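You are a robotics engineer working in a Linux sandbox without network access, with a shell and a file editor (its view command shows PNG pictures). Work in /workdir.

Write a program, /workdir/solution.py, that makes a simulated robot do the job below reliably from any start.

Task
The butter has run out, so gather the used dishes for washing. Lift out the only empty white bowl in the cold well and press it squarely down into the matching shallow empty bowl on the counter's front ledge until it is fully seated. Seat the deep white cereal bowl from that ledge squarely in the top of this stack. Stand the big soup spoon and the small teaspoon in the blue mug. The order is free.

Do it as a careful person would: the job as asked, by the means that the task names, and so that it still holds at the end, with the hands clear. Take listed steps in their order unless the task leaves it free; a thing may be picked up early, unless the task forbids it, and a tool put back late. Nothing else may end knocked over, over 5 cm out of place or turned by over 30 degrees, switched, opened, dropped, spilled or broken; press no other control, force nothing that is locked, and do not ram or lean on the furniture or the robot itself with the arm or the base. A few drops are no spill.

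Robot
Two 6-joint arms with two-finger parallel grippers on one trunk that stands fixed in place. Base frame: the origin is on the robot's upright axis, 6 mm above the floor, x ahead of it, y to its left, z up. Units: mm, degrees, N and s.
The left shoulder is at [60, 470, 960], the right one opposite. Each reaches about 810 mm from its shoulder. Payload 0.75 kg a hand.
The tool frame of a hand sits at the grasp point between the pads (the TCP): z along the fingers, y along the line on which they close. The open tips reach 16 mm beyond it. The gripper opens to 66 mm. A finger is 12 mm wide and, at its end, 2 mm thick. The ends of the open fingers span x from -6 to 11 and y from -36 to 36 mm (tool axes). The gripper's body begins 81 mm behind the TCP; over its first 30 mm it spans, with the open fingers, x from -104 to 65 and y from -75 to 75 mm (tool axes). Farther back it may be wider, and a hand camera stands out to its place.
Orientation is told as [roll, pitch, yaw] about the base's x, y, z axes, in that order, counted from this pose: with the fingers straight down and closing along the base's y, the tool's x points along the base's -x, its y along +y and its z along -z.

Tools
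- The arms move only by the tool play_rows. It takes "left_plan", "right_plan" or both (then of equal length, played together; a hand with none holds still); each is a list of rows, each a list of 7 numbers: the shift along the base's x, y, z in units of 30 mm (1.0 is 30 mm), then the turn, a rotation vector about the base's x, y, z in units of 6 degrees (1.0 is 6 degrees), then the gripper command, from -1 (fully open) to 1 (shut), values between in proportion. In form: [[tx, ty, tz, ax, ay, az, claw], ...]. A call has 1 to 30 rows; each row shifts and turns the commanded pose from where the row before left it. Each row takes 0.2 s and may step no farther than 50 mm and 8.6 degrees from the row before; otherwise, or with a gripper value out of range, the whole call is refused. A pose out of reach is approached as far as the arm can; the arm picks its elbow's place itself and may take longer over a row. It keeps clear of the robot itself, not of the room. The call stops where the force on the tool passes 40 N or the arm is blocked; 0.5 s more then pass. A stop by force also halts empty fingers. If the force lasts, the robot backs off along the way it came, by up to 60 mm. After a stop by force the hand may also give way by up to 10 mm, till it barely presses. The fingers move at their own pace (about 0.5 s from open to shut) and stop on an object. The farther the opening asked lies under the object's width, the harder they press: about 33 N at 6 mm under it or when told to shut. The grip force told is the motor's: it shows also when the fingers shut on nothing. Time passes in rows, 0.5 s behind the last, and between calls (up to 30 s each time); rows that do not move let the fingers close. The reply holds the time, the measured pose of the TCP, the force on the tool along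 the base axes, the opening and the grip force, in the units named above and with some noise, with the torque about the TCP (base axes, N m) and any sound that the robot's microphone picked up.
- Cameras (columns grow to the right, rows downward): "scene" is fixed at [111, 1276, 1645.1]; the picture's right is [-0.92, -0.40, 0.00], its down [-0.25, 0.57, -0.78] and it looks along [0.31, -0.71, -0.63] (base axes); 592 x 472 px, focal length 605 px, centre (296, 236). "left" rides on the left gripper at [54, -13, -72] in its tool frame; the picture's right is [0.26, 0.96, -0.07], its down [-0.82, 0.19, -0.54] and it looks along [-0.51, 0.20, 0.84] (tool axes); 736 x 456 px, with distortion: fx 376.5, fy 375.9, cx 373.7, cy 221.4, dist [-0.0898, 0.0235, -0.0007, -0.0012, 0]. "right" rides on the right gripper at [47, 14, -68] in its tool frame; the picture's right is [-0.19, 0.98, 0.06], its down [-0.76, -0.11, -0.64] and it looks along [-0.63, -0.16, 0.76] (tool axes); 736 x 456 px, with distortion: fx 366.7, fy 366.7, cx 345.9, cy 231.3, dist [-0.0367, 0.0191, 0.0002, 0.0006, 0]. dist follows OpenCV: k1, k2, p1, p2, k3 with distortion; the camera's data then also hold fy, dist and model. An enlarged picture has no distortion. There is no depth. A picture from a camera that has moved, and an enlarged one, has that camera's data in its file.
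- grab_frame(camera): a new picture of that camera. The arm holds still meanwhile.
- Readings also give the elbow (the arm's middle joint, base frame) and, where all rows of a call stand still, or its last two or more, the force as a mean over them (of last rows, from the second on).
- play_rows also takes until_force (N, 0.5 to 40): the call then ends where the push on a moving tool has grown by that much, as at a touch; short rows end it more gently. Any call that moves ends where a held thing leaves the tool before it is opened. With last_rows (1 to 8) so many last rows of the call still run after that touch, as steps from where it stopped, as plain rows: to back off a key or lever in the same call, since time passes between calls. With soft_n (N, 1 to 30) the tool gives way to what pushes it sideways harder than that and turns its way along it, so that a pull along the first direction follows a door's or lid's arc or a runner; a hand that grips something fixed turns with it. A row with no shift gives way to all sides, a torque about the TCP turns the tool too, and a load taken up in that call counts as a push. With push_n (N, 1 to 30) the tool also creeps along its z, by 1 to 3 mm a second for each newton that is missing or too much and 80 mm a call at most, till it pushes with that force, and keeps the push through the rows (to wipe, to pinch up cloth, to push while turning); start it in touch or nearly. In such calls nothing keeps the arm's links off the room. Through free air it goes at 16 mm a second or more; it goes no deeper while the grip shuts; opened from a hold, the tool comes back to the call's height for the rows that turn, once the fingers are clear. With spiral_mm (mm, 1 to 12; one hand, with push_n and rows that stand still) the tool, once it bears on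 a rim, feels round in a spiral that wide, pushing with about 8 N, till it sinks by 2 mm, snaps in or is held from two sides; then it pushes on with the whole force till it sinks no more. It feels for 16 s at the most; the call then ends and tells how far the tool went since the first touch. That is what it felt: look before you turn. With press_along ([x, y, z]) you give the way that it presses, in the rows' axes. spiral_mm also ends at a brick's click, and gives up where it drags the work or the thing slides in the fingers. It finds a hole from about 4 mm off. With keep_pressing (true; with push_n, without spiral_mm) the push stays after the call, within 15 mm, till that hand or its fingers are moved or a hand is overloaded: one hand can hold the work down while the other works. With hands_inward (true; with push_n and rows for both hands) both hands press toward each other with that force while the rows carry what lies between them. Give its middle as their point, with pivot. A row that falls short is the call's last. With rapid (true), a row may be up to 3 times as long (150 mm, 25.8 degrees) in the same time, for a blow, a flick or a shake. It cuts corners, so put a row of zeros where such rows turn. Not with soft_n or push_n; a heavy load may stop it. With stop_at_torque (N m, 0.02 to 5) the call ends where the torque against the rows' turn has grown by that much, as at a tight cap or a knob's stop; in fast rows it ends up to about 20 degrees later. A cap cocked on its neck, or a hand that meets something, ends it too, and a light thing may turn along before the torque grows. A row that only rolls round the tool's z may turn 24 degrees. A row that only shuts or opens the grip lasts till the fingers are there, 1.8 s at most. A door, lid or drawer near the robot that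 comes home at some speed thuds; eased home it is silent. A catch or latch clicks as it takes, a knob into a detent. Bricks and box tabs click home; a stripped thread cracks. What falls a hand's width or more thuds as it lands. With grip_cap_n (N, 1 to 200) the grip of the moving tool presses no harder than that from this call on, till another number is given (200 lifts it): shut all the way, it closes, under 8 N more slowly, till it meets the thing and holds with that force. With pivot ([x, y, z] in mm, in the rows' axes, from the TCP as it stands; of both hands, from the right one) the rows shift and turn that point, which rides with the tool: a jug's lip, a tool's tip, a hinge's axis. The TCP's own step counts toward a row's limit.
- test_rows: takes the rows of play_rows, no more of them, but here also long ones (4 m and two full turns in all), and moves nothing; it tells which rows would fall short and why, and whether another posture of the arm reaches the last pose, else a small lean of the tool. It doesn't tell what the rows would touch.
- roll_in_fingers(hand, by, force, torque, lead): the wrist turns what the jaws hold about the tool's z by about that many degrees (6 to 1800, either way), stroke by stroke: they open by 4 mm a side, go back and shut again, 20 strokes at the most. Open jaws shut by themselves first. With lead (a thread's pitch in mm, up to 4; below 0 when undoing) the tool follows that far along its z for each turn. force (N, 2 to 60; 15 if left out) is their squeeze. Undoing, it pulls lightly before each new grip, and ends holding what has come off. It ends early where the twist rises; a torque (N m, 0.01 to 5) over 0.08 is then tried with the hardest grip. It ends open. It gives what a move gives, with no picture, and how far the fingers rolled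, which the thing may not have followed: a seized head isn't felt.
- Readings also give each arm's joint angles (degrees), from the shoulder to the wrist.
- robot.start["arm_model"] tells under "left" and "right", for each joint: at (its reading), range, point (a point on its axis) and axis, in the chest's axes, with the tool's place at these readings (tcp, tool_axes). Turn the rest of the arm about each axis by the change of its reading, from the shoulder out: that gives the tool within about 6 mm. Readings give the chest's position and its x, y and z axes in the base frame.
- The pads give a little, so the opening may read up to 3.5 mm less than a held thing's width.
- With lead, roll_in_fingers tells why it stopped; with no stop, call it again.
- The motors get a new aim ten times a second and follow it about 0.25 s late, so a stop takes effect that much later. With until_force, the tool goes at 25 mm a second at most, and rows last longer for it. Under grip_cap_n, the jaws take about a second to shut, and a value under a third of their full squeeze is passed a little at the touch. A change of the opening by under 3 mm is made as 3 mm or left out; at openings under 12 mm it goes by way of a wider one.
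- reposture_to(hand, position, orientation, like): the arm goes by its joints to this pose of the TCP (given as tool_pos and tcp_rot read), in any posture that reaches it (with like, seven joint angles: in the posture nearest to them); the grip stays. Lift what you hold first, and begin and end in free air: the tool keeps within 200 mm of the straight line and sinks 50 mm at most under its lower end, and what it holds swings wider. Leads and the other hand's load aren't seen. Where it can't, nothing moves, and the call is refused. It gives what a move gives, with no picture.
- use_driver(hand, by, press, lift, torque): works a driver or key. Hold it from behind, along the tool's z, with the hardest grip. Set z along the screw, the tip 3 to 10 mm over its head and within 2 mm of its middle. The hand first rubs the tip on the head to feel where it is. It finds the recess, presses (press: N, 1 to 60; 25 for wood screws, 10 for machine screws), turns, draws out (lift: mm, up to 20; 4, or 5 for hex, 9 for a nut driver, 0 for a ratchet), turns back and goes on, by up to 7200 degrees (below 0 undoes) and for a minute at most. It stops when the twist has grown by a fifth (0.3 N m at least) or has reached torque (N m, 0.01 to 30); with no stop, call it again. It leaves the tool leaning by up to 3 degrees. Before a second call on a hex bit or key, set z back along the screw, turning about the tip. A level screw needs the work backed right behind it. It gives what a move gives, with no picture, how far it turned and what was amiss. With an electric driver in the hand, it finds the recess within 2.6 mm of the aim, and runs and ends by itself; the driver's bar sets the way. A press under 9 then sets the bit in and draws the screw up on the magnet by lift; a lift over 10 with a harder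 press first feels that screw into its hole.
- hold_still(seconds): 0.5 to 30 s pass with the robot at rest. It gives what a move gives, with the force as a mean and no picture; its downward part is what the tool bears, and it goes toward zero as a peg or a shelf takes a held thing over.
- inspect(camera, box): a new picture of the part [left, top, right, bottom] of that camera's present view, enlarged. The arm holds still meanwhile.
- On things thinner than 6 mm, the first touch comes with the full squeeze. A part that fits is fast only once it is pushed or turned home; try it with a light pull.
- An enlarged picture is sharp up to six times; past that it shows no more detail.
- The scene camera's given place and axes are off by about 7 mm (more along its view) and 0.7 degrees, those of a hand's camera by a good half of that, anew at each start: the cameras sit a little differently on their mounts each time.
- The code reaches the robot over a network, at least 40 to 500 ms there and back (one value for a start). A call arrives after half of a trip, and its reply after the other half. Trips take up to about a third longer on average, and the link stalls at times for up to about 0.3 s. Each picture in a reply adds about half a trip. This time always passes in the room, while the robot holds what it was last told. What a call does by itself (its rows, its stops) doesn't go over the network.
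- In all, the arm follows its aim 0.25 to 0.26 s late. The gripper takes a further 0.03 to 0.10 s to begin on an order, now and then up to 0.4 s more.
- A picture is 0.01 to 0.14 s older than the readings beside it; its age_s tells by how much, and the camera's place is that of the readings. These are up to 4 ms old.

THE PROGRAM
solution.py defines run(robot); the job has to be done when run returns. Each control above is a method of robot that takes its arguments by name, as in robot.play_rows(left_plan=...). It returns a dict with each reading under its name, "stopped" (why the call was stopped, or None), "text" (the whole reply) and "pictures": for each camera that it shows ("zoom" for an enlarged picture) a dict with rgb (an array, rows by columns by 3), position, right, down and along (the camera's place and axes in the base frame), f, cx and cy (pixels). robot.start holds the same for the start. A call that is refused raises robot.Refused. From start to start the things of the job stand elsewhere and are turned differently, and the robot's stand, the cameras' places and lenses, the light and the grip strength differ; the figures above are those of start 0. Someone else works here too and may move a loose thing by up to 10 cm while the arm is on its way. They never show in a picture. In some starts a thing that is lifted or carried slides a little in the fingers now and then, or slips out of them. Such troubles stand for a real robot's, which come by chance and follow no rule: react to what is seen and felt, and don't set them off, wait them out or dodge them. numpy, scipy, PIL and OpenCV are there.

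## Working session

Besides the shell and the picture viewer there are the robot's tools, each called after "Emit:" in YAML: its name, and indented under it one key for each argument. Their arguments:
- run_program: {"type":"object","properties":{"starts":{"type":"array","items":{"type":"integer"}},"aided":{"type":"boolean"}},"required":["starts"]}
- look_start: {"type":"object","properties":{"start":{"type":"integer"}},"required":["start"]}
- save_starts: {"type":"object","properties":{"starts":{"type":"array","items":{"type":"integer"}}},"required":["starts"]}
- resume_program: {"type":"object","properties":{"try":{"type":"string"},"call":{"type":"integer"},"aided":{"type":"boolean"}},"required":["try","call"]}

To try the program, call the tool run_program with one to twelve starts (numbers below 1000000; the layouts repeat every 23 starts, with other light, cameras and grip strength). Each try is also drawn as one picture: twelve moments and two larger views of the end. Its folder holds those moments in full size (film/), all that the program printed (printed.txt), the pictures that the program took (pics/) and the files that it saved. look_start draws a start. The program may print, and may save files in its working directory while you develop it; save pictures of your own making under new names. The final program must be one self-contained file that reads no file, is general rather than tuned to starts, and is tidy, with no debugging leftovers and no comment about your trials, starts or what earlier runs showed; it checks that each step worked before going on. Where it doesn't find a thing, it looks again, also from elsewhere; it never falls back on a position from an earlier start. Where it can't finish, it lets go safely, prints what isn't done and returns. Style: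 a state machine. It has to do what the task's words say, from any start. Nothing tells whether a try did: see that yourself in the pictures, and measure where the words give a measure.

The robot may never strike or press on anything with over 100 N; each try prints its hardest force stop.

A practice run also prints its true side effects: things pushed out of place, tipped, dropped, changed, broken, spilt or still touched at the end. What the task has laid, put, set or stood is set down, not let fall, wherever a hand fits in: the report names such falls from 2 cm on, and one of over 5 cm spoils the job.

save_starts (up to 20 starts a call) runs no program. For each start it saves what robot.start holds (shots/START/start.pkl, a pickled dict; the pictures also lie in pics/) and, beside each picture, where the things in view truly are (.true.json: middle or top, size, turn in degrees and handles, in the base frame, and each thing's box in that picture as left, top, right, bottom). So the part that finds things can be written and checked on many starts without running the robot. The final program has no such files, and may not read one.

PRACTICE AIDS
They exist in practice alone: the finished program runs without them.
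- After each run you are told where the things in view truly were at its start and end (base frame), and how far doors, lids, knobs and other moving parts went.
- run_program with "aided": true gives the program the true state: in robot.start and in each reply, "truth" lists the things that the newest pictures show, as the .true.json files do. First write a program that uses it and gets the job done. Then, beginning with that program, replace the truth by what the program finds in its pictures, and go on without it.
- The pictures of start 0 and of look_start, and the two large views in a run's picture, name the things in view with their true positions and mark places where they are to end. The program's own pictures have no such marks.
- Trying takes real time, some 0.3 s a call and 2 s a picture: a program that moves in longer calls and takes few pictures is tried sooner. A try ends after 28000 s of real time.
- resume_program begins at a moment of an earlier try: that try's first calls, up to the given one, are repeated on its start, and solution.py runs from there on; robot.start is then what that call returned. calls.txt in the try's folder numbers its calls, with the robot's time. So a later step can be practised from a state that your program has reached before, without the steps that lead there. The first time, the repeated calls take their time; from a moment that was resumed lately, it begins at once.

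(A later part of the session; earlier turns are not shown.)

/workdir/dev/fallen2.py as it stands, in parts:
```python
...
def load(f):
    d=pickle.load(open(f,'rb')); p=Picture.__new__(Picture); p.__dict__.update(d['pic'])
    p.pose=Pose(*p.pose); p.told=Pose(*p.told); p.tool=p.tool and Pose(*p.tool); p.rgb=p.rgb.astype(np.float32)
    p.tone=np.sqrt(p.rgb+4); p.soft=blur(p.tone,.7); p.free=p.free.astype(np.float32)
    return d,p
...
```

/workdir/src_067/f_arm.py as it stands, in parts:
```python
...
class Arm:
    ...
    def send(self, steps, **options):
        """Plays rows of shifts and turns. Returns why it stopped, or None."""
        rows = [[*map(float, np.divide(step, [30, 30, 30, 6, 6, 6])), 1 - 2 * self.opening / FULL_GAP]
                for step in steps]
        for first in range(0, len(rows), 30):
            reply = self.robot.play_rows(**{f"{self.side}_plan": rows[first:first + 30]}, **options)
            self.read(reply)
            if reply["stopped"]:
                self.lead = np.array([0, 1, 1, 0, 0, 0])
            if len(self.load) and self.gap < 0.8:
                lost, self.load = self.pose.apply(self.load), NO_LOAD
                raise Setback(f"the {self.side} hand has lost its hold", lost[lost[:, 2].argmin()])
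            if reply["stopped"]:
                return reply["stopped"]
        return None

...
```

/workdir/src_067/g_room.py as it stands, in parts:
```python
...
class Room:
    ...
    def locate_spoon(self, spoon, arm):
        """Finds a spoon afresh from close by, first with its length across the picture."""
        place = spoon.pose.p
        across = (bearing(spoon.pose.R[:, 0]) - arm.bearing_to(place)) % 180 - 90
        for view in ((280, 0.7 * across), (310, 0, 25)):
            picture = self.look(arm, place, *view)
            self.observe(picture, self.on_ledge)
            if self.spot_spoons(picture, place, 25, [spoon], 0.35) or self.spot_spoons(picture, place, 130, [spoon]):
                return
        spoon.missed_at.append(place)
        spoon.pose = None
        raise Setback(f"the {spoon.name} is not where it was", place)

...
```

View /tmp/m165.png

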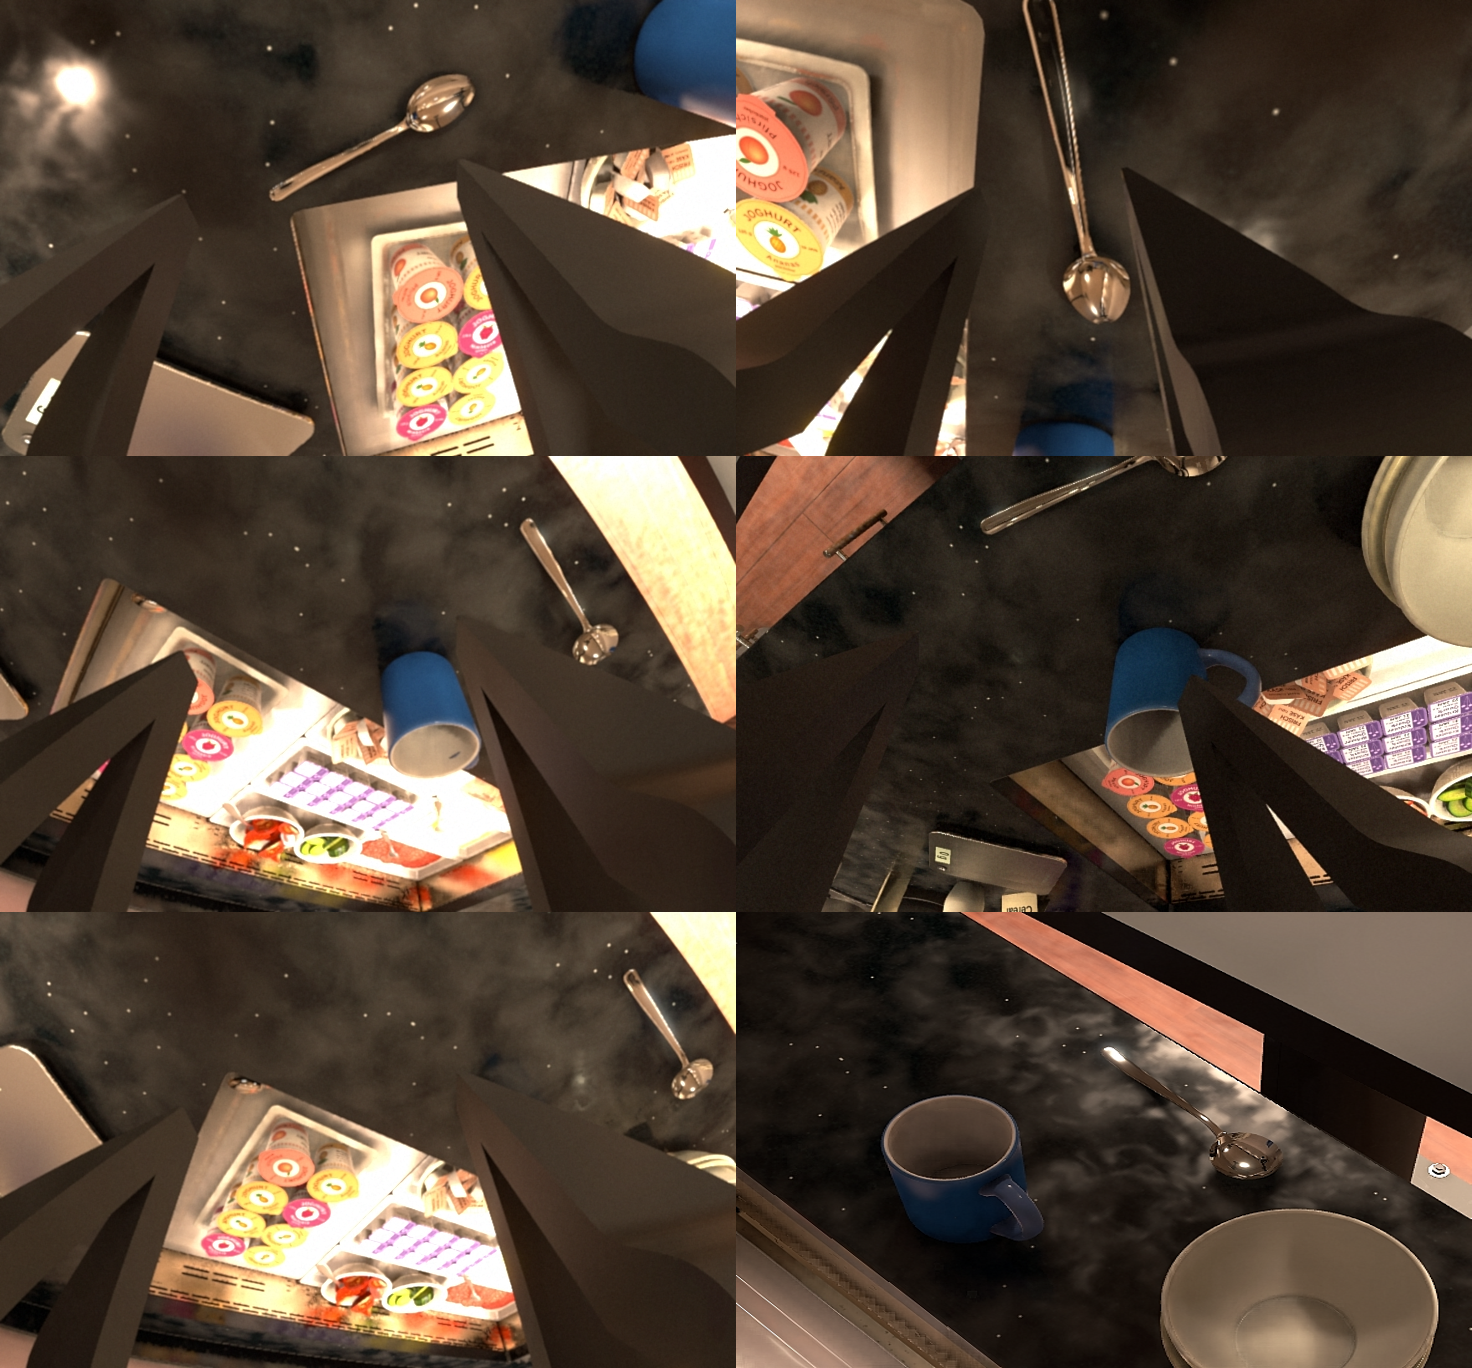

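```bash
cd /workdir && cat src/z_dev.py && cat dev/z_dev_drops2.py.txt | tail -70 && cat dev/brief.sh dev/seat.sh
```

```text
import pickle, time, traceback
np.set_printoptions(precision=1, suppress=True, linewidth=220)
def log(*a):
    with open('log.txt','a') as f: print(*a,file=f)
TN={'shallow bowl':'spare bowl','blue mug':'mug'}
class Dev: T={}; fresh={}; calls=0; job=None; n=0; t=0
def note_truth(r):
    Dev.fresh={}
    for t in r.get('truth') or []:
        if 'centre' in t and 'size' in t:
            if t['name']=='mug' and t['size'][2]!=95: continue
            if t['name']=='mug' and 'cereal bowl' in Dev.T and norm(np.subtract(t['centre'],Dev.T.get('spare bowl',Dev.T['cereal bowl'])['centre']))>(480 if 'spare bowl' in Dev.T else 680): continue
            old=Dev.T.get(t['name']); Dev.T[t['name']]=Dev.fresh[t['name']]=t
            if old and t['name'] in ('mug','spare bowl','butter bowl','cereal bowl','teaspoon','soup spoon') and (norm(np.subtract(t['centre'],old['centre']))>1.9 or abs(t['tilt']-old['tilt'])>1):
                log('  TRUE',t['name'],t['centre'],'moved',np.subtract(t['centre'],old['centre']),'yaw',t['yaw'],'tilt',t['tilt'],'z',t['foot_top_z'])
def rim_of(n):
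    t=Dev.T[n]; f=np.array([*t['centre'][:2],t['foot_top_z'][1]])
    if n=='mug': f-=18.4*heading(t['yaw'])
    return f
class Spy:
    def __init__(s,robot): s.r=robot; s.start=robot.start; s.Refused=robot.Refused; note_truth(robot.start); note_truth(robot.start)
    def __getattr__(s,k):
        def f(**kw):
            r=getattr(s.r,k)(**kw); Dev.calls+=1; Dev.t=r.get('time',Dev.t)
            if r.get('pictures'): note_truth(r)
            if r.get('stopped') and 'passed its limit' not in r['stopped']: log('  STOPPED',r['stopped'][:250])
            for l in r.get('text','').split('\n'):
                if 'sound' in l or 'heard' in l: log('  SOUND',l[:200])
            return r
        return f
_play=Arm.play
def play(self,poses,rest=0,**o):
    r='SLIP'
    try:
        r=_play(self,poses,rest,**o); return r
    finally: log('     play',Dev.calls,self.side[0],len(poses),o or '','at',self.pose.p,'err',(self.pose.p-poses[-1].p) if len(poses) else '',turn_vector(self.pose.R@poses[-1].R.T) if len(poses) else '','F',self.force,'bend',round(self.told_joints[2]-self.kinematics.crank),'gap',self.gap,(r or '').replace('(the readings are from after the stop); the commanded pose is now the measured one','').replace('the force on the tool passed its limit','FORCE'))
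Arm.play=play
def wrap(cls,name,after):
    f=getattr(cls,name)
    def g(self,*a,**k):
        r=f(self,*a,**k); after(self,r,*a); return r
    setattr(cls,name,g)
def keep(pic,tag,**extra):
    d=dict(pic.__dict__); d.update(pose=tuple(pic.pose),told=tuple(pic.told),tool=pic.tool and tuple(pic.tool),rgb=pic.rgb.astype(np.uint8),tone=None,soft=None,free=pic.free.astype(np.uint8))
    j=Dev.job; room=j.room
    pickle.dump(dict(pic=d,T=dict(Dev.T),tool=j.arm and tuple(j.arm.pose),held=j.held and tuple(j.held),item=getattr(j.item,'name',''),rims={x.name:x.rim for x in room.known},counter=room.counter and tuple(room.counter),handle=room.handle,spoons={s.name:(tuple(s.pose),s.in_mug) for s in room.spoons if s.pose},**extra),open(f'k{Dev.calls:03d}_{tag}.pkl','wb'))
def held_err(tag):
    j=Dev.job; n=getattr(j.item,'name','')
    if n in Dev.fresh and j.arm and len(j.arm.load):
        P=j.arm.pose.times(j.held); t=Dev.fresh[n]; c=P.apply([0,0,t['size'][2]/2*(1 if 'spoon' in n else -1)])
        log('  HELD',tag,n,'err',c-t['centre'],'in tool',(c-t['centre'])@j.arm.pose.R,'tilt',round(angle_between(P.R[:,2],UP),1),t['tilt'])
def shot(self,pic,*a): keep(pic,Dev.state+'_'+pic.camera[0]); held_err('pic')
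wrap(Room,'shoot',shot)
wrap(Room,'sight',lambda s,f,dish,pic,*a: f and log('    sight',pic.camera,dish.name,f'{f.support:.2f} {f.seen:.2f}',f.pose.p-dish.rim,turn_vector(f.pose.R)[:2]))
def still(s,r,dish,pic):
    f=fit_vessel(s.unhidden(dish,pic),dish.shape,dish.pose,7,(3,3,2),.5); log('  still',pic.camera,r,f and f'{f.support:.2f} {f.seen:.2f} {f.pose.p-dish.rim}')
wrap(Room,'stands_still',still)
wrap(Room,'spot_food',lambda s,r,pic: log('  food',[(d.top-s.butter.rim)@np.array([s.counter.inward,s.counter.along]).T for d in s.others.values()],'wall',round(s.counter.beyond_edge(s.butter.rim))))
def spoon_err(sp):
    if sp.name not in Dev.T or not sp.pose: return ''
    t=Dev.T[sp.name]; return f"{sp.name} err {-sp.pose.local(t['centre'])+[0,0,t['size'][2]/2]} yaw {(bearing(sp.pose.R[:,0])-t['yaw']+180)%360-180:.1f}"
wrap(Room,'spot_spoons',lambda s,r,*a: log('  spoons',*[spoon_err(x) or x.name for x in r]))
wrap(Room,'sight_handle',lambda s,r,sp,pic: log('  handle',r,spoon_err(sp)))
_si=spoons_in
def spoons_in(*a):
    r=_si(*a); log('    quality',a[1].length,[round(float(f.quality),2) for f in sorted(r,key=lambda f:-f.quality)[:3]]); return r
_rh=risen_handle
def risen_handle(pic,bg,sh,poses):
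    r=_rh(pic,bg,sh,poses); im=np.repeat((pic.changes_since(bg)*255).astype(np.uint8)[...,None],3,2)
    if r:
        for u in pic.project(r.apply([sh.handle_point(k) for k in range(0,int(sh.length-85),6)])): cv2.circle(im,np.rint(u).astype(int).tolist(),1,(0,0,255),-1)
    cv2.imwrite(f'risen{Dev.calls}.png',np.hstack([pic.rgb[...,::-1].astype(np.uint8),im])); return r
_sl=hanging_spoon
_tr=top_rated
def top_rated(p):
    p=list(p); Dev.top=max([x[0] for x in p if x[1] is not None],default=0); return _tr(p)
def hanging_spoon(pics,tools,sh,held):
    r=_sl(pics,tools,sh,held); t=Dev.fresh.get(Dev.job.item.name); P=r and tools[1].times(r)
    log('  slid',f'{Dev.top:.2f} side {abs(tools[1].R[:,1]@unit(level(tools[1].p-pics[1].pose.p))):.2f}',r and f'along {held.local(UP*10)[0]-r.local(UP*10)[0]:.0f} pitch {turn_vector(held.R.T@r.R)[1]:.0f}',r and t and f"ERR {P.local(t['centre'])[0]:.0f} {P.tilt-t['tilt']:.0f}")
    im=np.repeat((pics[1].changes_since(pics[0])*255).astype(np.uint8)[...,None],3,2)
    for tool in tools:
        for u in pics[1].project(tool.times(r or held).apply(sh.outline)): cv2.circle(im,np.rint(u).astype(int).tolist(),0,(0,0,255),-1)
    cv2.imwrite(f'hang{Dev.calls}.png',np.hstack([pics[1].rgb[...,::-1].astype(np.uint8),im]))
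    return r
wrap(Room,'sight_in_mug',lambda s,r,sp: log('  in mug',r,spoon_err(sp)))
wrap(Room,'held_bowl',lambda s,r,arm,sh,held: log('  held_bowl',r[0] and (r[0].p-held.p,round(angle_between(r[0].R[:,2],held.R[:,2]),1)),'stack seen',r[1]))
wrap(Room,'top_of_stack',lambda s,r,arm: log('  top tilt',np.degrees(r.R[:2,2]),'true',Dev.T.get(s.stack.name,{}).get('tilt')))
wrap(Arm,'press',lambda s,r,f,t: f>10 and log('  pressed',f,'at',round(s.pose.apply([2.5,0,16])[2]-Dev.job.item.rim[2]+Dev.job.item.shape.depth,1)))
wrap(Arm,'ease_down',lambda s,r,z: log('  eased',round(s.pose.p[2]-z,1),s.force))
wrap(Room,'seek_fallen',lambda s,r,b,a: log('  FALLEN',r,b.rim,round(b.pose.tilt,1),Dev.T.get(b.name)))
wrap(Room,'find_again',lambda s,r,b,a: log('  AGAIN',b.name))
_send=Arm.send
def seat_log(arm,tag):
    arm.robot.grab_frame(camera='scene')
    if not all(n in Dev.fresh for n in ('butter bowl','spare bowl')): arm.robot.grab_frame(camera=arm.side)
    b,s,c=(Dev.T.get(n+' bowl') for n in ('butter','spare','cereal'))
    stale='' if all(n in Dev.fresh for n in ('butter bowl','spare bowl')) else ' STALE'
    top=f" C{np.subtract(c['centre'],b['centre']).astype(int)}t{c['tilt']}" if Dev.job.item.name=='cereal bowl' else ''
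    log('  SEAT',tag,f"z{arm.lowest-(Dev.job.on_base.lowest if Dev.job.on_base else Dev.job.room.survey.counter+6):.1f} F{arm.force[2]:.0f} q6 {arm.told_joints[5]:.0f} th{(b['yaw']-s['yaw']+10)%20-10:.0f}/{b['centre'][2]-s['centre'][2]:.0f}t{b['tilt']}{top} base{np.array(s['centre'][:2],int)}y{s['yaw']:.0f}{stale}")
def send(self,steps,**o):
    stir=len(steps)==30 and 'push_n' in o
    r=_send(self,steps,**o)
    if stir: seat_log(self,'stir'+(' STOP' if r else ''))
    elif o.get('push_n',0)>10: seat_log(self,f'PRESS {Dev.job.item.name[:1]} lean{angle_between(self.pose.R[:,2],-UP):.0f}')
    return r
Arm.send=send
_bg=bowl_grasp
def bowl_grasp(arm,dish):
    r=_bg(arm,dish); log('  bowl_grasp',round(r.score),round(r.clearance))
    st={k:v for k,v in arm.robot.start.items() if k!='truth'}
    pickle.dump(dict(start=st,side=arm.side,value={k:v for k,v in arm.survey.value.items() if isinstance(k,tuple) and k[0] in('left','right')},obst={k:(type(v).__name__,tuple(v)) for k,v in arm.obstacles(arm.side).items()},pose=tuple(dish.pose),name=dish.name),open(f'g{Dev.calls:03d}.pkl','wb'))
    return r
def report(room):
    log('  ERR',*[f'{d.name[:4]}{d.place[1]} {d.rim-rim_of(TN.get(d.name,d.name))}'+(f' FALLEN centre {d.pose.apply([0,0,-d.shape.height/2])} tilt {d.pose.tilt:.0f}' if d.fallen else '') for d in room.known if TN.get(d.name,d.name) in Dev.T],'counter',round(room.survey.counter,1))
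def state_logger(name):
    f=getattr(Job,name)
    def g(self):
        Dev.state=name; log('STATE',name,getattr(self.item,'name',''),'call',Dev.calls,'t',Dev.t,'cpu',round(time.process_time()))
        try: r=f(self)
        except Exception as e:
            log('SETBACK',repr(e)); raise
        if name in ('look_round','find_bowl','find_spoon','carry_bowl','carry_spoon'): report(self.room); held_err('end')
        if name.startswith('find') and self.grasp:
            g_=self.grasp; log('  GRASP',self.arm.side,f'{g_.score:.0f} clear {g_.clearance:.0f}',g_.pose.p,'fingers',g_.held.R[2],'q',self.arm.joints_at(g_.pose),'turns',turn_vector(g_.pose.times(g_.held).R)[:2],'relay',self.place.p if name=='find_spoon' and self.place else None)
        return r
    setattr(Job,name,g)
for n in list(vars(Job)):
    if n.endswith(('_bowl','_spoon','_round','_base')) or n in ('recover','finish','put_back','put_down'): state_logger(n)
def run(robot):
    Dev.job=Job(Spy(robot))
    if SKIP_BOWLS: del Dev.job.todo[Dev.job.room.butter],Dev.job.todo[Dev.job.room.cereal]
    if ONLY_BUTTER:
        for k in (Dev.job.room.cereal,*Dev.job.room.spoons): del Dev.job.todo[k]
    if ONLY_BOWLS:
        for k in Dev.job.room.spoons: del Dev.job.todo[k]
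    Dev.job.run()
ONLY_BOWLS=False
ONLY_BUTTER=False
SKIP_BOWLS=False
FAULTS={}
def faulty(name):
    f=getattr(Job,name)
    def g(self):
        key=(name,self.item.name)
        if FAULTS.get(key,0)>0:
            FAULTS[key]-=1; log('SETBACK injected',key); raise Setback('injected')
        return f(self)
    setattr(Job,name,g)
for n in ('nest_bowl','stand_spoon'): faulty(n)

    return r
wrap(Room,'sight_in_mug',lambda s,r,sp: log('  in mug',r,spoon_err(sp)))
wrap(Room,'held_bowl',lambda s,r,arm,sh,held: log('  held_bowl',r[0] and (r[0].p-held.p,round(angle_between(r[0].R[:,2],held.R[:,2]),1)),'stack seen',r[1]))
wrap(Room,'top_of_stack',lambda s,r,arm: log('  top tilt',np.degrees(r.R[:2,2]),'true',Dev.T.get(s.stack.name,{}).get('tilt')))
wrap(Arm,'press',lambda s,r,f,t: f>10 and log('  pressed',f,'at',round(s.pose.apply([2.5,0,16])[2]-Dev.job.item.rim[2]+Dev.job.item.shape.depth,1)))
wrap(Arm,'ease_down',lambda s,r,z: log('  eased',round(s.pose.p[2]-z,1),s.force))
wrap(Room,'seek_fallen',lambda s,r,b,a: log('  FALLEN',r,b.pose.apply([0,0,-b.shape.height/2])-Dev.T[b.name]['centre'],round(b.pose.tilt,1),Dev.T.get(b.name)))
wrap(Room,'find_again',lambda s,r,b,a: log('  AGAIN',b.name))
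def report(room):
    log('  ERR',*[f'{d.name[:4]}{d.place[1]} {d.rim-rim_of(TN.get(d.name,d.name))}'+(f' FALLEN centre {d.pose.apply([0,0,-d.shape.height/2])} tilt {d.pose.tilt:.0f}' if d.fallen else '') for d in room.known if TN.get(d.name,d.name) in Dev.T],'counter',round(room.survey.counter,1))
def state_logger(name):
    f=getattr(Job,name)
    def g(self):
        Dev.state=name; log('STATE',name,getattr(self.item,'name',''),'call',Dev.calls,'t',Dev.t,'cpu',round(time.process_time()))
        try: r=f(self)
        except Exception as e:
            log('SETBACK',repr(e)); raise
        if name in ('look_round','find_bowl','find_spoon','carry_bowl','carry_spoon'): report(self.room); held_err('end')
        if name.startswith('find') and self.grasp:
            g_=self.grasp; log('  GRASP',self.arm.side,f'{g_.score:.0f} clear {g_.clearance:.0f}',g_.pose.p,'fingers',g_.held.R[2],'q',self.arm.joints_at(g_.pose),'turns',turn_vector(g_.pose.times(g_.held).R)[:2],'relay',self.place.p if name=='find_spoon' and self.place else None)
        return r
    setattr(Job,name,g)
for n in list(vars(Job)):
    if n.endswith(('_bowl','_spoon','_round')) or n in ('recover','finish','put_back','put_down','clear_stack'): state_logger(n)
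def run(robot):
    Dev.job=Job(Spy(robot))
    if SKIP_BOWLS: del Dev.job.todo[Dev.job.room.butter],Dev.job.todo[Dev.job.room.cereal]
    if ONLY_BUTTER:
        for k in (Dev.job.room.cereal,*Dev.job.room.spoons): del Dev.job.todo[k]
    Dev.job.run()
ONLY_BUTTER=False
SKIP_BOWLS=False
FAULTS={}
def faulty(name):
    f=getattr(Job,name)
    def g(self):
        key=(name,self.item.name)
        if FAULTS.get(key,0)>0:
            FAULTS[key]-=1; log('SETBACK injected',key); raise Setback('injected')
        return f(self)
    setattr(Job,name,g)
for n in ('nest_bowl','stand_spoon'): faulty(n)

DROP={'cereal bowl':1}
_pick=Job.pick_up
ONCE=[1]
def pick(self,points,heights,carry):
    if self.item.name=='butter bowl' and ONCE:
        ONCE.clear(); r=_pick(self,points,(25,60),carry); log('  INJECTED WELL DROP'); self.arm.grip(25); self.arm.opening=0; self.arm.lift((60,120)); self.arm.play([],rest=5); return r
    return _pick(self,points,heights,carry)
Job.pick_up=pick
_carry=Job.carry_bowl
def carry(self):
    if DROP.get(self.item.name):
        DROP[self.item.name]=0; room,arm,bowl=self.room,self.arm,self.item
        seat = room.stack.rim + UP * bowl.shape.nesting
        tool = placing_pose(room, arm, self.held, all_round(seat), room.stack, 80).times(self.held.inverse())
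        goal=arm.raised(tool,110); away=unit(level(arm.pose.apply(self.held.p)-seat))
        arm.travel(goal,20)
        off=[58,64,70,76][int(abs(room.robot.start['left_tool_pos'][1])*10)%4]
        arm.travel(arm.within_reach(goal.shifted(away*off-level(arm.pose.apply(self.held.p)-seat))),20)
        log('  INJECTED DROP at',arm.pose.apply(self.held.p)-seat)
        arm.grip(25); arm.opening=0; arm.play([],rest=6)
    return _carry(self)
Job.carry_bowl=carry
def run(robot):
    Dev.job=Job(Spy(robot))
    for k in Dev.job.room.spoons: del Dev.job.todo[k]
    Dev.job.run()
wrap(Job,'push_rim',lambda s,r,m,sp,by: (log('  push',round(bearing(sp)),round(by,1),'rim est',s.item.rim),s.room.robot.inspect(camera='scene',box=[0,0,591,471])))
#!/bin/bash
for d in "$@"; do echo "== $d"; grep -e SETBACK -e "GRASP" -e held_bowl -e "top tilt" -e pressed -e eased -e " slid" -e FALLEN -e AGAIN -e "in mug" -e SLIP -e "TRUE mug" -e "TRUE spare" -e "still" -e SOUND -e "HELD pic .*bowl" -e "l 0  at.*gap [1-9]\.[0-9] " -e "r 0  at.*gap [1-9]\.[0-9] " /workdir/runs/$d/log.txt | sed -E 's/ +play.*gap/ gap/; s/ fingers.*turns/ turns/; s/array|np.float64|relay None//g; s/err \[[^]]*\] in tool//; s/ +/ /g' | sed -E "s/HELD pic [a-z]* bowl//; s/stack seen True//; s/TRUE spare bowl [^m]*/base /; s/ z \[.*//" | grep -v "still scene True" | cut -c1-110 | awk '/GRASP|SETBACK/{printf "\n"} {printf "%s;", $0} END{print ""}'; done
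#!/bin/bash
for d in /workdir/runs/$1*; do echo -n "== $(basename $d)"; grep -e SEAT -e SETBACK -e SOUND $d/log.txt | sed -E 's/ +SEAT //; s/stir //; s/ +/ /g; s/\[ /[/g' | cut -c1-100 | awk '/PRESS|SETBACK/{printf "\n"} {printf "%s; ", $0} END{print ""}'; done
```

```bash
cd /workdir && cat src/e_world.py && sed -n 120,184p src/c_vessels.py
```

```text
# ------------------------------------------------------------------ what is known of the room

COUNTER_GUESS = 900.0  # about how high a counter is; the pictures settle it
WELL_GUESS = -135.0  # the same for the well's floor, from the counter's top

Sighting = namedtuple("Sighting", "camera told joints pose place size fit whiten")


class Survey:
    """Places of the vessels and the errors of arms and cameras, fitted together to all sightings."""

    def __init__(self, kinematics):
        self.kinematics = kinematics
        self.value, self.prior, self.sightings = {}, {}, []
        self.add("counter", [COUNTER_GUESS], 25)
        self.add("scene", np.zeros(6), [7, 7, 12, 0.7, 0.7, 0.7])
        for side in SIDES:
            self.add(side, np.zeros(6), [2.5, 2.5, 3.5, 0.35, 0.35, 0.35])
            self.add((side, "joints"), np.zeros(6), 2.5)
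            self.add((side, "shoulder"), np.zeros(3), 3)

    def add(self, key, guess, spread):
        self.value[key] = np.array(guess, float)
        self.prior[key] = (self.value[key].copy(), np.broadcast_to(spread, len(guess)).astype(float))

    @property
    def counter(self):
        return self.value["counter"][0]

    def pose_of(self, place):
        """A place is a rim's middle over the counter, and its swing about the two level axes."""
        return Pose(self.value[place][:3] + UP * self.counter, turn([*self.value[place][3:], 0]))

    def correction(self, side, joints):
        """What takes a pose as read at these joint angles to where it truly is."""
        arm = self.kinematics[side]
        true = arm.forward(joints + self.value[side, "joints"]).shifted(self.value[side, "shoulder"])
        return true.times(arm.forward(joints).inverse())

    def camera_pose(self, shot):
        error = self.value[shot.camera]
        pose = shot.told.times(Pose(error[:3], turn(error[3:])))
        return pose if shot.camera == "scene" else self.correction(shot.camera, shot.joints).times(pose)

    def note(self, picture, fit, place, size):
        """Adds a sighting of the vessel whose place and size are kept under these keys."""
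        depth_doubt = (fit.pose.p - picture.pose.p) * picture.pixel_size(fit.pose.p) / 170 / fit.support ** 2
        wobble = np.column_stack([fit.gain * [0.7, 0.7, 0.7, 1, 1], fit.gain[:, :3] @ depth_doubt])
        whiten = np.linalg.inv(np.linalg.cholesky(np.eye(5) + wobble @ wobble.T))
        self.sightings.append(Sighting(picture.camera, picture.told, picture.joints, picture.pose,
                                       place, size, fit, whiten))
        return self.sightings[-1]

    def difference(self, sighting):
        """Shift and tilt from a vessel as sighted to where it is held to be."""
        camera, then, fit = self.camera_pose(sighting), sighting.pose, sighting.fit
        vessel = camera.inverse().times(self.pose_of(sighting.place))
        shift = then.apply(vessel.p / (1 + self.value[sighting.size] / 100)) - fit.pose.p
        lean = np.degrees(then.R @ vessel.R[:, 2] - fit.pose.R[:, 2])
        return np.array([*shift, -lean[1], lean[0]])

    def misfit(self, sighting):
        return sighting.whiten @ (sighting.fit.gain @ self.difference(sighting) - sighting.fit.rest)

    def solve(self):
        """Refits all values, giving less and less weight to sightings that disagree."""
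        ends = np.cumsum([len(v) for v in self.value.values()])
        slots = {key: np.arange(end - len(v), end) for (key, v), end in zip(self.value.items(), ends)}
        guess, spread = (np.concatenate(part) for part in zip(*self.prior.values()))
        for tolerance in np.geomspace(12, 4, 3):
            normal = np.diag(spread ** -2)
            pull = normal @ (np.concatenate(list(self.value.values())) - guess)
            for sighting in self.sightings:
                keys = [key for key in ("counter", sighting.place, sighting.size, sighting.camera,
                                        (sighting.camera, "joints"), (sighting.camera, "shoulder"))
                        if key in self.value]
                misfit, slopes = self.misfit(sighting), []
                for key in keys:
                    for k in range(len(self.value[key])):
                        self.value[key][k] += 1e-3
                        slopes.append((self.misfit(sighting) - misfit) * 1e3)
                        self.value[key][k] -= 1e-3
                slopes, at = np.array(slopes), np.concatenate([slots[key] for key in keys])
                weight = 1 / (1 + misfit @ misfit / tolerance ** 2)
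                normal[np.ix_(at, at)] += weight * slopes @ slopes.T
                pull[at] += weight * slopes @ misfit
            change = np.linalg.solve(normal, pull)
            for key, at in slots.items():
                self.value[key] -= change[at]


class Dish:
    """A bowl or the mug. Each time it comes to stand somewhere, its place is estimated anew."""

    def __init__(self, survey, name, shape, foot=0.0):
        self.survey, self.name, self.shape = survey, name, shape
        self.place, self.known, self.fallen = (name, 0), False, False
        survey.add(name, [0], 1.0)
        self.expect(upright(ZERO), foot + shape.height, 1.0)

    def expect(self, pose, height, spread):
        """Takes the rim to be about there, `height` over the counter give or take `spread`, and level.

        For a fallen dish, neither its height nor its tilt is taken for granted.
        """
        swing = swing_between(UP, pose.R[:, 2]) * self.fallen
        spreads = (20, 8, 8) if self.fallen else (spread, 0.01, 0.01)
        self.survey.add(self.place, [*pose.p[:2], height, *swing[:2]], [100, 100, *spreads])

    def put(self, pose, height, spread):
        """Starts on a new place."""
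        self.place, self.known = (self.name, self.place[1] + 1), True
        self.expect(pose, height, spread)

    @property
    def height(self):
        return self.survey.value[self.place][2]

    @property
    def pose(self):
        return self.survey.pose_of(self.place)

    @property
    def rim(self):
        return self.pose.p

    @property
    def hull(self):
        return self.pose.apply(self.shape.skin)

    def note(self, picture, fit):
        return self.survey.note(picture, fit, self.place, self.name)


class Spoon:
    """A spoon; its pose is None while it isn't known where it is."""

    def __init__(self, name, shape):
        self.name, self.shape, self.pose, self.in_mug = name, shape, None, False
        self.backdrop = None  # a picture of the mug without it
        self.missed_at = []
        self.hunches = []  # ratings and poses of what looked a little like it in the last search

    @property
    def hull(self):
        return self.pose.apply(self.shape.outline + 4 * self.shape.normals)

    @property
    def rod(self):
        return Rod(*self.pose.apply([self.shape.handle_point(0), self.shape.tip]), 2 if self.in_mug else 12)


class Drum(namedtuple("Drum", "top radius")):
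    """An upright cylinder from `top` downward."""

    def distance(self, points):
        out, above = norm(level(points - self.top)) - self.radius, points[..., 2] - self.top[2]
        return np.where((out > 0) & (above > 0), np.hypot(out, above), np.maximum(out, above))


class Rod(namedtuple("Rod", "start end radius")):
    def distance(self, points):
        span = self.end - self.start
        share = np.clip((points - self.start) @ span / (span @ span), 0, 1)
        return norm(points - self.start - share[..., None] * span) - self.radius


class Counter(namedtuple("Counter", "edge inward")):
    """The top with its well: a point on the well's near edge, and the way across that edge."""

    LEDGE_DEPTH = 290
    WELL_SIDE = 300

    @property
    def along(self):
        return np.cross(UP, self.inward)

    @property
    def tiles(self):
        """Squares that cover the ledge along the well."""
        tile = np.array([[2, 0], [2, 40], [-150, 0], [-150, 40]])
        return [self.edge + (tile + [0, y]) @ [self.inward, self.along] for y in range(-240, 240, 40)]

    def beyond_edge(self, points):
        return (points - self.edge) @ self.inward

    def over_well(self, points):
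        return np.minimum(self.beyond_edge(points), self.WELL_SIDE - np.abs((points - self.edge) @ self.along))

    def bears(self, points):
        """Whether the top lies under these points, give or take a little."""
        return (self.over_well(points) < 15) & (self.beyond_edge(points) > -self.LEDGE_DEPTH - 25)

    def distance(self, points):
        inside, above = self.over_well(points), points[..., 2] - self.edge[2]
        return np.where(inside > 0, np.hypot(inside, np.maximum(above, 0)), np.maximum(above, inside))


    step = max(shape.radius / 45, 0.8 * picture.pixel_size(centre))
    grid = plane_grid(centre, half + 1.2 * shape.radius, step)
    field = blur(edge_field(picture, grid, 0.08), 1.0)
    drop = picture.pose.p[2] - centre[2]
    if drop < 2 * rise + 20:
        return []
    rises = np.linspace(-rise, rise, 2 * int(rise / drop * shape.radius / step + 0.5) + 1)
    rises -= rises.mean()
    scores = np.array([match_outline(field, AROUND * shape.radius * drop / (drop - r) / step, AROUND)
                       for r in rises])
    best, heights = scores.max(0) * (np.abs(grid - centre).max(2) <= half), centre[2] + rises[scores.argmax(0)]
    return [(best[cell], swung(upright(picture.onto(grid[cell], heights[cell])), centre, swing))
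            for cell in peaks(best, int(0.5 * shape.radius / step), count)]


def is_empty(picture, shape, pose):
    """Whether a bowl's inside looks plain rather than patchy."""
    points = pose.apply(np.linspace(0.1, 0.85, 12)[:, None, None] * shape.radius * AROUND)
    shade, seen = np.log(picture.sample(picture.rgb, points) + 8), picture.sees(points)
    pairs = seen & np.roll(seen, 4, 1)
    return pairs.any() and np.abs(shade - np.roll(shade, 4, 1))[pairs].mean() < 0.11


def bowls_in(picture, shapes, centre, half):
    """Scores and fits of bowls with rims at about the height of centre, the best first."""
    found = []
    for score, pose in ring_candidates(picture, shapes[0], centre, half, 30, 8):
        fits = [fit_vessel(picture, shape, pose) for shape in shapes if score > 0.25]
        fit = max(filter(None, fits), key=lambda f: f.support, default=None)
        if fit and fit.seen > 0.55 and abs(fit.pose.p[2] - centre[2]) < 60:
            found.append((score / fit.seen * (1 + fit.support) / 2, fit))
    return sorted(found, key=lambda entry: -entry[0])


def fallen_bowls_in(picture, shape, centre, half):
    """Yields the fits of empty bowls round centre, however they lie."""
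    for swing in (*SWINGS, *33 * AROUND[::6]):
        for _, pose in ring_candidates(picture, shape, centre, half, 55, 4, swing):
            fit = fit_vessel(picture, shape, pose, 9, tilt=8)
            if fit and fit.seen > 0.55 and fit.support > 0.7 and is_empty(picture, shape, fit.pose):
                yield fit


def wall_blueness(picture, rim):
    facing = heading(bearing(picture.pose.p - rim) + np.arange(-60, 61, 10.0)) * MUG.radius
    points = rim + facing - UP * np.arange(20, 85, 10)[:, None, None]
    colours = picture.sample(picture.rgb, points)[picture.sees(points)]
    return np.median(blueness(colours)) if len(colours) else 0.0


def mug_in(picture, centre, half):
    """The fit of the mug-sized ring with the bluest wall under it, or None."""
    grid = plane_grid(centre - UP * MUG.height / 2, half, 6.0)
    blue = blur(np.maximum(blueness(picture.sample(blur(picture.rgb, 1.5), grid)), 0), 3)
    best, best_score = None, 0.03
    for cell in peaks(blue, 21, 4):
        for score, pose in ring_candidates(picture, MUG, grid[cell] + UP * MUG.height / 2, 70, 25, 2):
            fit = fit_vessel(picture, MUG, pose, 5.0)
            if fit and fit.seen > 0.55 and fit.support > 0.55:
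                score *= fit.support * (wall_blueness(picture, fit.pose.p) + 0.05)
                if score > best_score:
                    best, best_score = fit, score
    return best
```

```bash
cd /workdir && cat > /tmp/depths.py <<'E'
import pickle,glob,re,os,numpy as np,collections
rows=collections.defaultdict(list)
for d in sorted(glob.glob('runs/0[3-6]*_start*')):
    if int(d[5:8])<38: continue
    for f in sorted(glob.glob(d+'/k*_take_spoon_*.pkl')+glob.glob(d+'/k*_view_spoon_*.pkl')):
        try: k=pickle.load(open(f,'rb'))
        except Exception as e: continue
        edge,inw=k['counter'][:2]
        if 'take' in f:
            if k['item'] not in k['spoons']: continue
            p=k['spoons'][k['item']][0][0]; tag='L'
        else:
            p=k['tool'][0]+k['tool'][1]@k['held'][0]; tag='V'
        m=k['rims'].get('blue mug')
        al=np.cross([0,0,1],inw)
        rows[d].append(f"{tag}{-(p-edge)@inw:.0f}/{(p-edge)@al:.0f}"+(f"(m{-(m-edge)@inw:.0f}/{(m-edge)@al:.0f})" if tag=='L' else ''))
for d,r in rows.items(): print(d[5:],' '.join(r))
E
python /tmp/depths.py | tail -70 | cut -c1-220
```

```text
041_start91 L226/-396(m102/-363) L211/-228(m102/-363) V157/-312 V111/-341 L237/-170(m102/-363) L186/-167(m101/-363) L149/-206(m101/-363) L259/-239(m101/-363) V148/-300 V109/-334
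041_start93 L209/-311(m99/-326) L226/-258(m99/-327) L166/-190(m99/-327) L189/-213(m99/-327) V131/-306 V74/-316 L138/-487(m99/-327) L125/-418(m99/-326) L128/-448(m99/-326) V133/-299 V80/-307
041_start96 L38/-500(m74/-268) L100/-418(m74/-268) L101/-431(m74/-268) L64/-392(m74/-270) L62/-389(m75/-269) L102/-437(m75/-269) V128/-325 V84/-298 V116/-319 V77/-295 V115/-320 V75/-294 L233/-236(m74/-269) L116/-312(m74/
041_start97 L217/-295(m58/-286) L144/-293(m58/-286) L221/-273(m58/-286) L200/-281(m59/-286) V80/-349 V90/-295 L195/-475(m59/-287)
041_start98 L125/-454(m106/-261) V142/-271 V88/-277 V140/-287 V91/-291 V144/-287 V92/-288 L202/-463(m106/-261) V154/-280 V102/-282 L234/-108(m106/-261) L157/-229(m106/-260) L217/-307(m106/-260) L176/-385(m107/-260) V148/
041_start99 L144/-542(m101/-234) L144/-543(m101/-234) L134/-384(m101/-234) V133/-186 V91/-219 L264/-175(m102/-233) L229/-211(m102/-233) L226/-162(m102/-233) V138/-226 V92/-262
```

```bash
cd /workdir && for p in $(ls runs | cut -c1-3 | sort -u | tail -36); do echo -n "$p: "; ls -d runs/${p}_* | sed 's/.*start//' | tr '\n' ' '; ls runs/${p}_*/log.txt >/dev/null 2>&1 && echo -n " LOG"; echo; done; df -h /workdir | tail -1; ls shots | wc -l; ls shots | tr '\n' ' '
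```

```text
031: 112 113 117 119  LOG
032: 113 77 87 88 89 90 91 92 93 94 95 96  LOG
033: 77 88 89 96  LOG
034: 77 88 89 96  LOG
035: 111 78 85 90 91 94 96 97 98 99  LOG
036: 96 
037: 96  LOG
038: 93 96 97  LOG
039: 88 96  LOG
040: 90 91 93 97 98 99  LOG
041: 91 93 96 97 98 99  LOG
042: 123 124 125 126 127 128 129 130 131 132 133 134 
044: 101 105 110 128 59 82  LOG
045: 105 128 17 3 59 7  LOG
046: 1 10 12 20 4 59  LOG
047: 1 24 27 4 59  LOG
048: 14 59 82 9 93  LOG
049: 135 136 137 138 139 140 141 142 143 144 145 146 
050: 147 148 149 150 151 152 153 154 155 156 157 
051: 151 
052: 89 
053: 77 
054: 79 
055: 135 142 145 147 151 156 157 96  LOG
056: 151 157 79  LOG
057: 77 
058: 157 
059: 151 
060: 157 69 75 77 78 89  LOG
061: 78 
062: 78 
063: 142 145 151 157 69 75 78 96  LOG
064: 142 
065: 142 
066: 119 135 142 151 156 79  LOG
067: 158 159 160 161 162 163 164 165 166 167 168 169 
/dev/vda        252G   20G   62G  25% /
41
0 1 10 11 12 128 13 14 15 16 17 18 19 2 20 21 22 23 24 25 26 27 28 29 3 30 31 32 33 34 35 36 37 38 39 4 5 6 7 8 9 
```

```bash
cd /workdir && for d in runs/0[3-6]*; do if [ ! -f $d/log.txt ] && [ -f $d/printed.txt ]; then echo -n "$(basename $d): "; sed 's/Setback: the //; s/ hand has lost its hold/-lost/; s/ is not where it was/-nw/' $d/printed.txt | tr '\n' ';' | cut -c1-200; echo; fi; done | tail -75
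```

```text
049_start144: soup spoon is not seen where it was;All done.;

049_start145: teaspoon is not seen where it was;teaspoon is not seen where it was;All done.;

049_start146: All done.;

050_start147: All done.;

050_start148: teaspoon is not seen where it was;right-lost;All done.;

050_start149: All done.;

050_start150: All done.;

050_start151: cereal bowl is not seen where it was;All done.;

050_start152: soup spoon is not seen where it was;All done.;

050_start153: All done.;

050_start154: teaspoon is not seen where it was;All done.;

050_start155: cereal bowl is not seen where it was;All done.;

050_start156: right-lost;All done.;

050_start157: butter bowl can't be reached;butter bowl can't be reached;butter bowl can't be reached;butter bowl can't be reached;left-lost;teaspoon is not seen where it was;teaspoon is not seen where it was;All do

051_start151: start 88.9 [445.4, 142.3, 926.1] [4.0, -3.3, 22.4]  | ([438.0, 138.0, 929.0], -33.0, 1) ([438.0, 138.0, 918.0], -86.0, 0) -7.0;press18 95.7 [446.3, 142.1, 926.0] [1.8, -0.4, 23.0]  | ([438.0, 138.0, 9

052_start89: start 96.4 [408.3, 545.0, 940.5] [-1.3, 0.9, 25.2]  | ([403.0, 543.0, 944.0], -57.0, 1) ([404.0, 543.0, 933.0], -87.0, 0) -10.0;stir r12 per7 f8 103.1 [411.4, 541.9, 938.8] [2.3, -1.2, 22.6]  | ([407.

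053_start77: start 83.1 [505.3, 289.8, 923.3] [2.1, 0.8, 23.5]  | ([500.0, 292.0, 926.0], -17.0, 1) ([501.0, 293.0, 915.0], -87.0, 0) -10.0;stir r12 per7 f8 89.8 [506.5, 287.4, 922.6] [2.3, -0.9, 18.2]  | ([503.0,

054_start79: start 135.4 [406.8, -355.8, 930.1] [-3.8, -1.4, 22.3]  | ([402.0, -354.0, 933.0], -49.0, 1) ([402.0, -355.0, 923.0], -99.0, 0) -10.0;stir r12 per7 f8 142.8 [410.2, -357.8, 928.1] [0.4, -2.0, 17.2]  | 

057_start77: start 83.1 [505.3, 289.8, 923.3] [2.1, 0.8, 23.5]  | ([500.0, 292.0, 926.0], -17.0, 1) ([501.0, 293.0, 915.0], -87.0, 0) -10.0;stir 5 16 per7 f8 89.7 [505.0, 286.5, 923.1] [4.2, -1.9, 21.7]  | ([501.0

058_start157: start 122.8 [520.2, 608.9, 939.1] [8.4, 1.8, 25.5]  | ([519.0, 607.0, 942.0], -153.0, 2) ([518.0, 607.0, 931.0], -77.0, 0) 4.0;stir 6 21 per7 f8 130.3 [521.9, 607.0, 937.5] [10.0, 0.9, 24.0]  | ([520.

059_start151: start 89.2 [452.2, 140.8, 926.4] [5.7, -6.0, 23.2]  | ([445.0, 138.0, 929.0], -134.0, 2) ([444.0, 137.0, 918.0], -85.0, 0) -9.0;stir 6 21 per7 f8 96.1 [451.8, 137.3, 925.3] [8.1, -9.5, 23.7]  | ([449.

061_start78: start 107.6 [564.8, 467.2, 935.2] [4.3, 0.2, 23.6]  | ([562.0, 470.0, 938.0], -55.0, 0) ([562.0, 470.0, 928.0], -86.0, 0) -9.0;[-1.4 -0.1 42.3];rim 0 by3 n4 low 35.7 f3.6 115.8 [615.7, 465.8, 993.2] [

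062_start78: start 107.6 [564.8, 467.2, 935.2] [4.3, 0.2, 23.6]  | ([562.0, 470.0, 938.0], -55.0, 0) ([562.0, 470.0, 928.0], -86.0, 0) -9.0;off 90 112.8 [564.8, 492.1, 935.0] [1.9, -0.5, 25.5]  | ([562.0, 470.0, 9

064_start142: start 123.0 [492.5, 294.2, 942.3] 22.3  | ([489.0, 295.0, 945.0], -26.0, 0) ([488.0, 295.0, 934.0], -98.0, 0) -8.0;off 90 24 128.8 [500.6, 316.6, 942.4] 24.1  | ([489.0, 295.0, 945.0], -26.0, 0) ([488

065_start142: start 123.0 [492.5, 294.2, 942.3] 22.3  | ([489.0, 295.0, 945.0], -26.0, 0) ([488.0, 295.0, 934.0], -98.0, 0) -8.0;off 180 24 128.8 [469.5, 304.0, 942.1] 24.7  | ([489.0, 295.0, 945.0], -26.0, 0) ([48

067_start158: The butter bowl binds 1.6 mm short of its seat.;All done.;

067_start159: All done.;

067_start160: left-lost;butter bowl is not felt at the depth of its seat;butter bowl is not felt at the depth of its seat;butter bowl is not felt at the depth of its seat;butter bowl is not felt at the depth of its

067_start161: All done.;

067_start162: right-lost;All done.;

067_start163: The butter bowl binds 2.1 mm short of its seat.;teaspoon is not seen where it was;teaspoon-nw;All done.;

067_start164: The butter bowl binds 1.0 mm short of its seat.;right-lost;right-lost;right-lost;All done.;

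067_start165: left-lost;right-lost;teaspoon-nw;teaspoon-nw;teaspoon-nw;teaspoon-nw;teaspoon-nw;teaspoon-nw;teaspoon-nw;Not done: teaspoon;

067_start166: The butter bowl binds 2.1 mm short of its seat.;The butter bowl binds 2.4 mm short of its seat.;All done.;

067_start167: All done.;

067_start168: The butter bowl binds 1.9 mm short of its seat.;All done.;

067_start169: left-lost;All done.;
```

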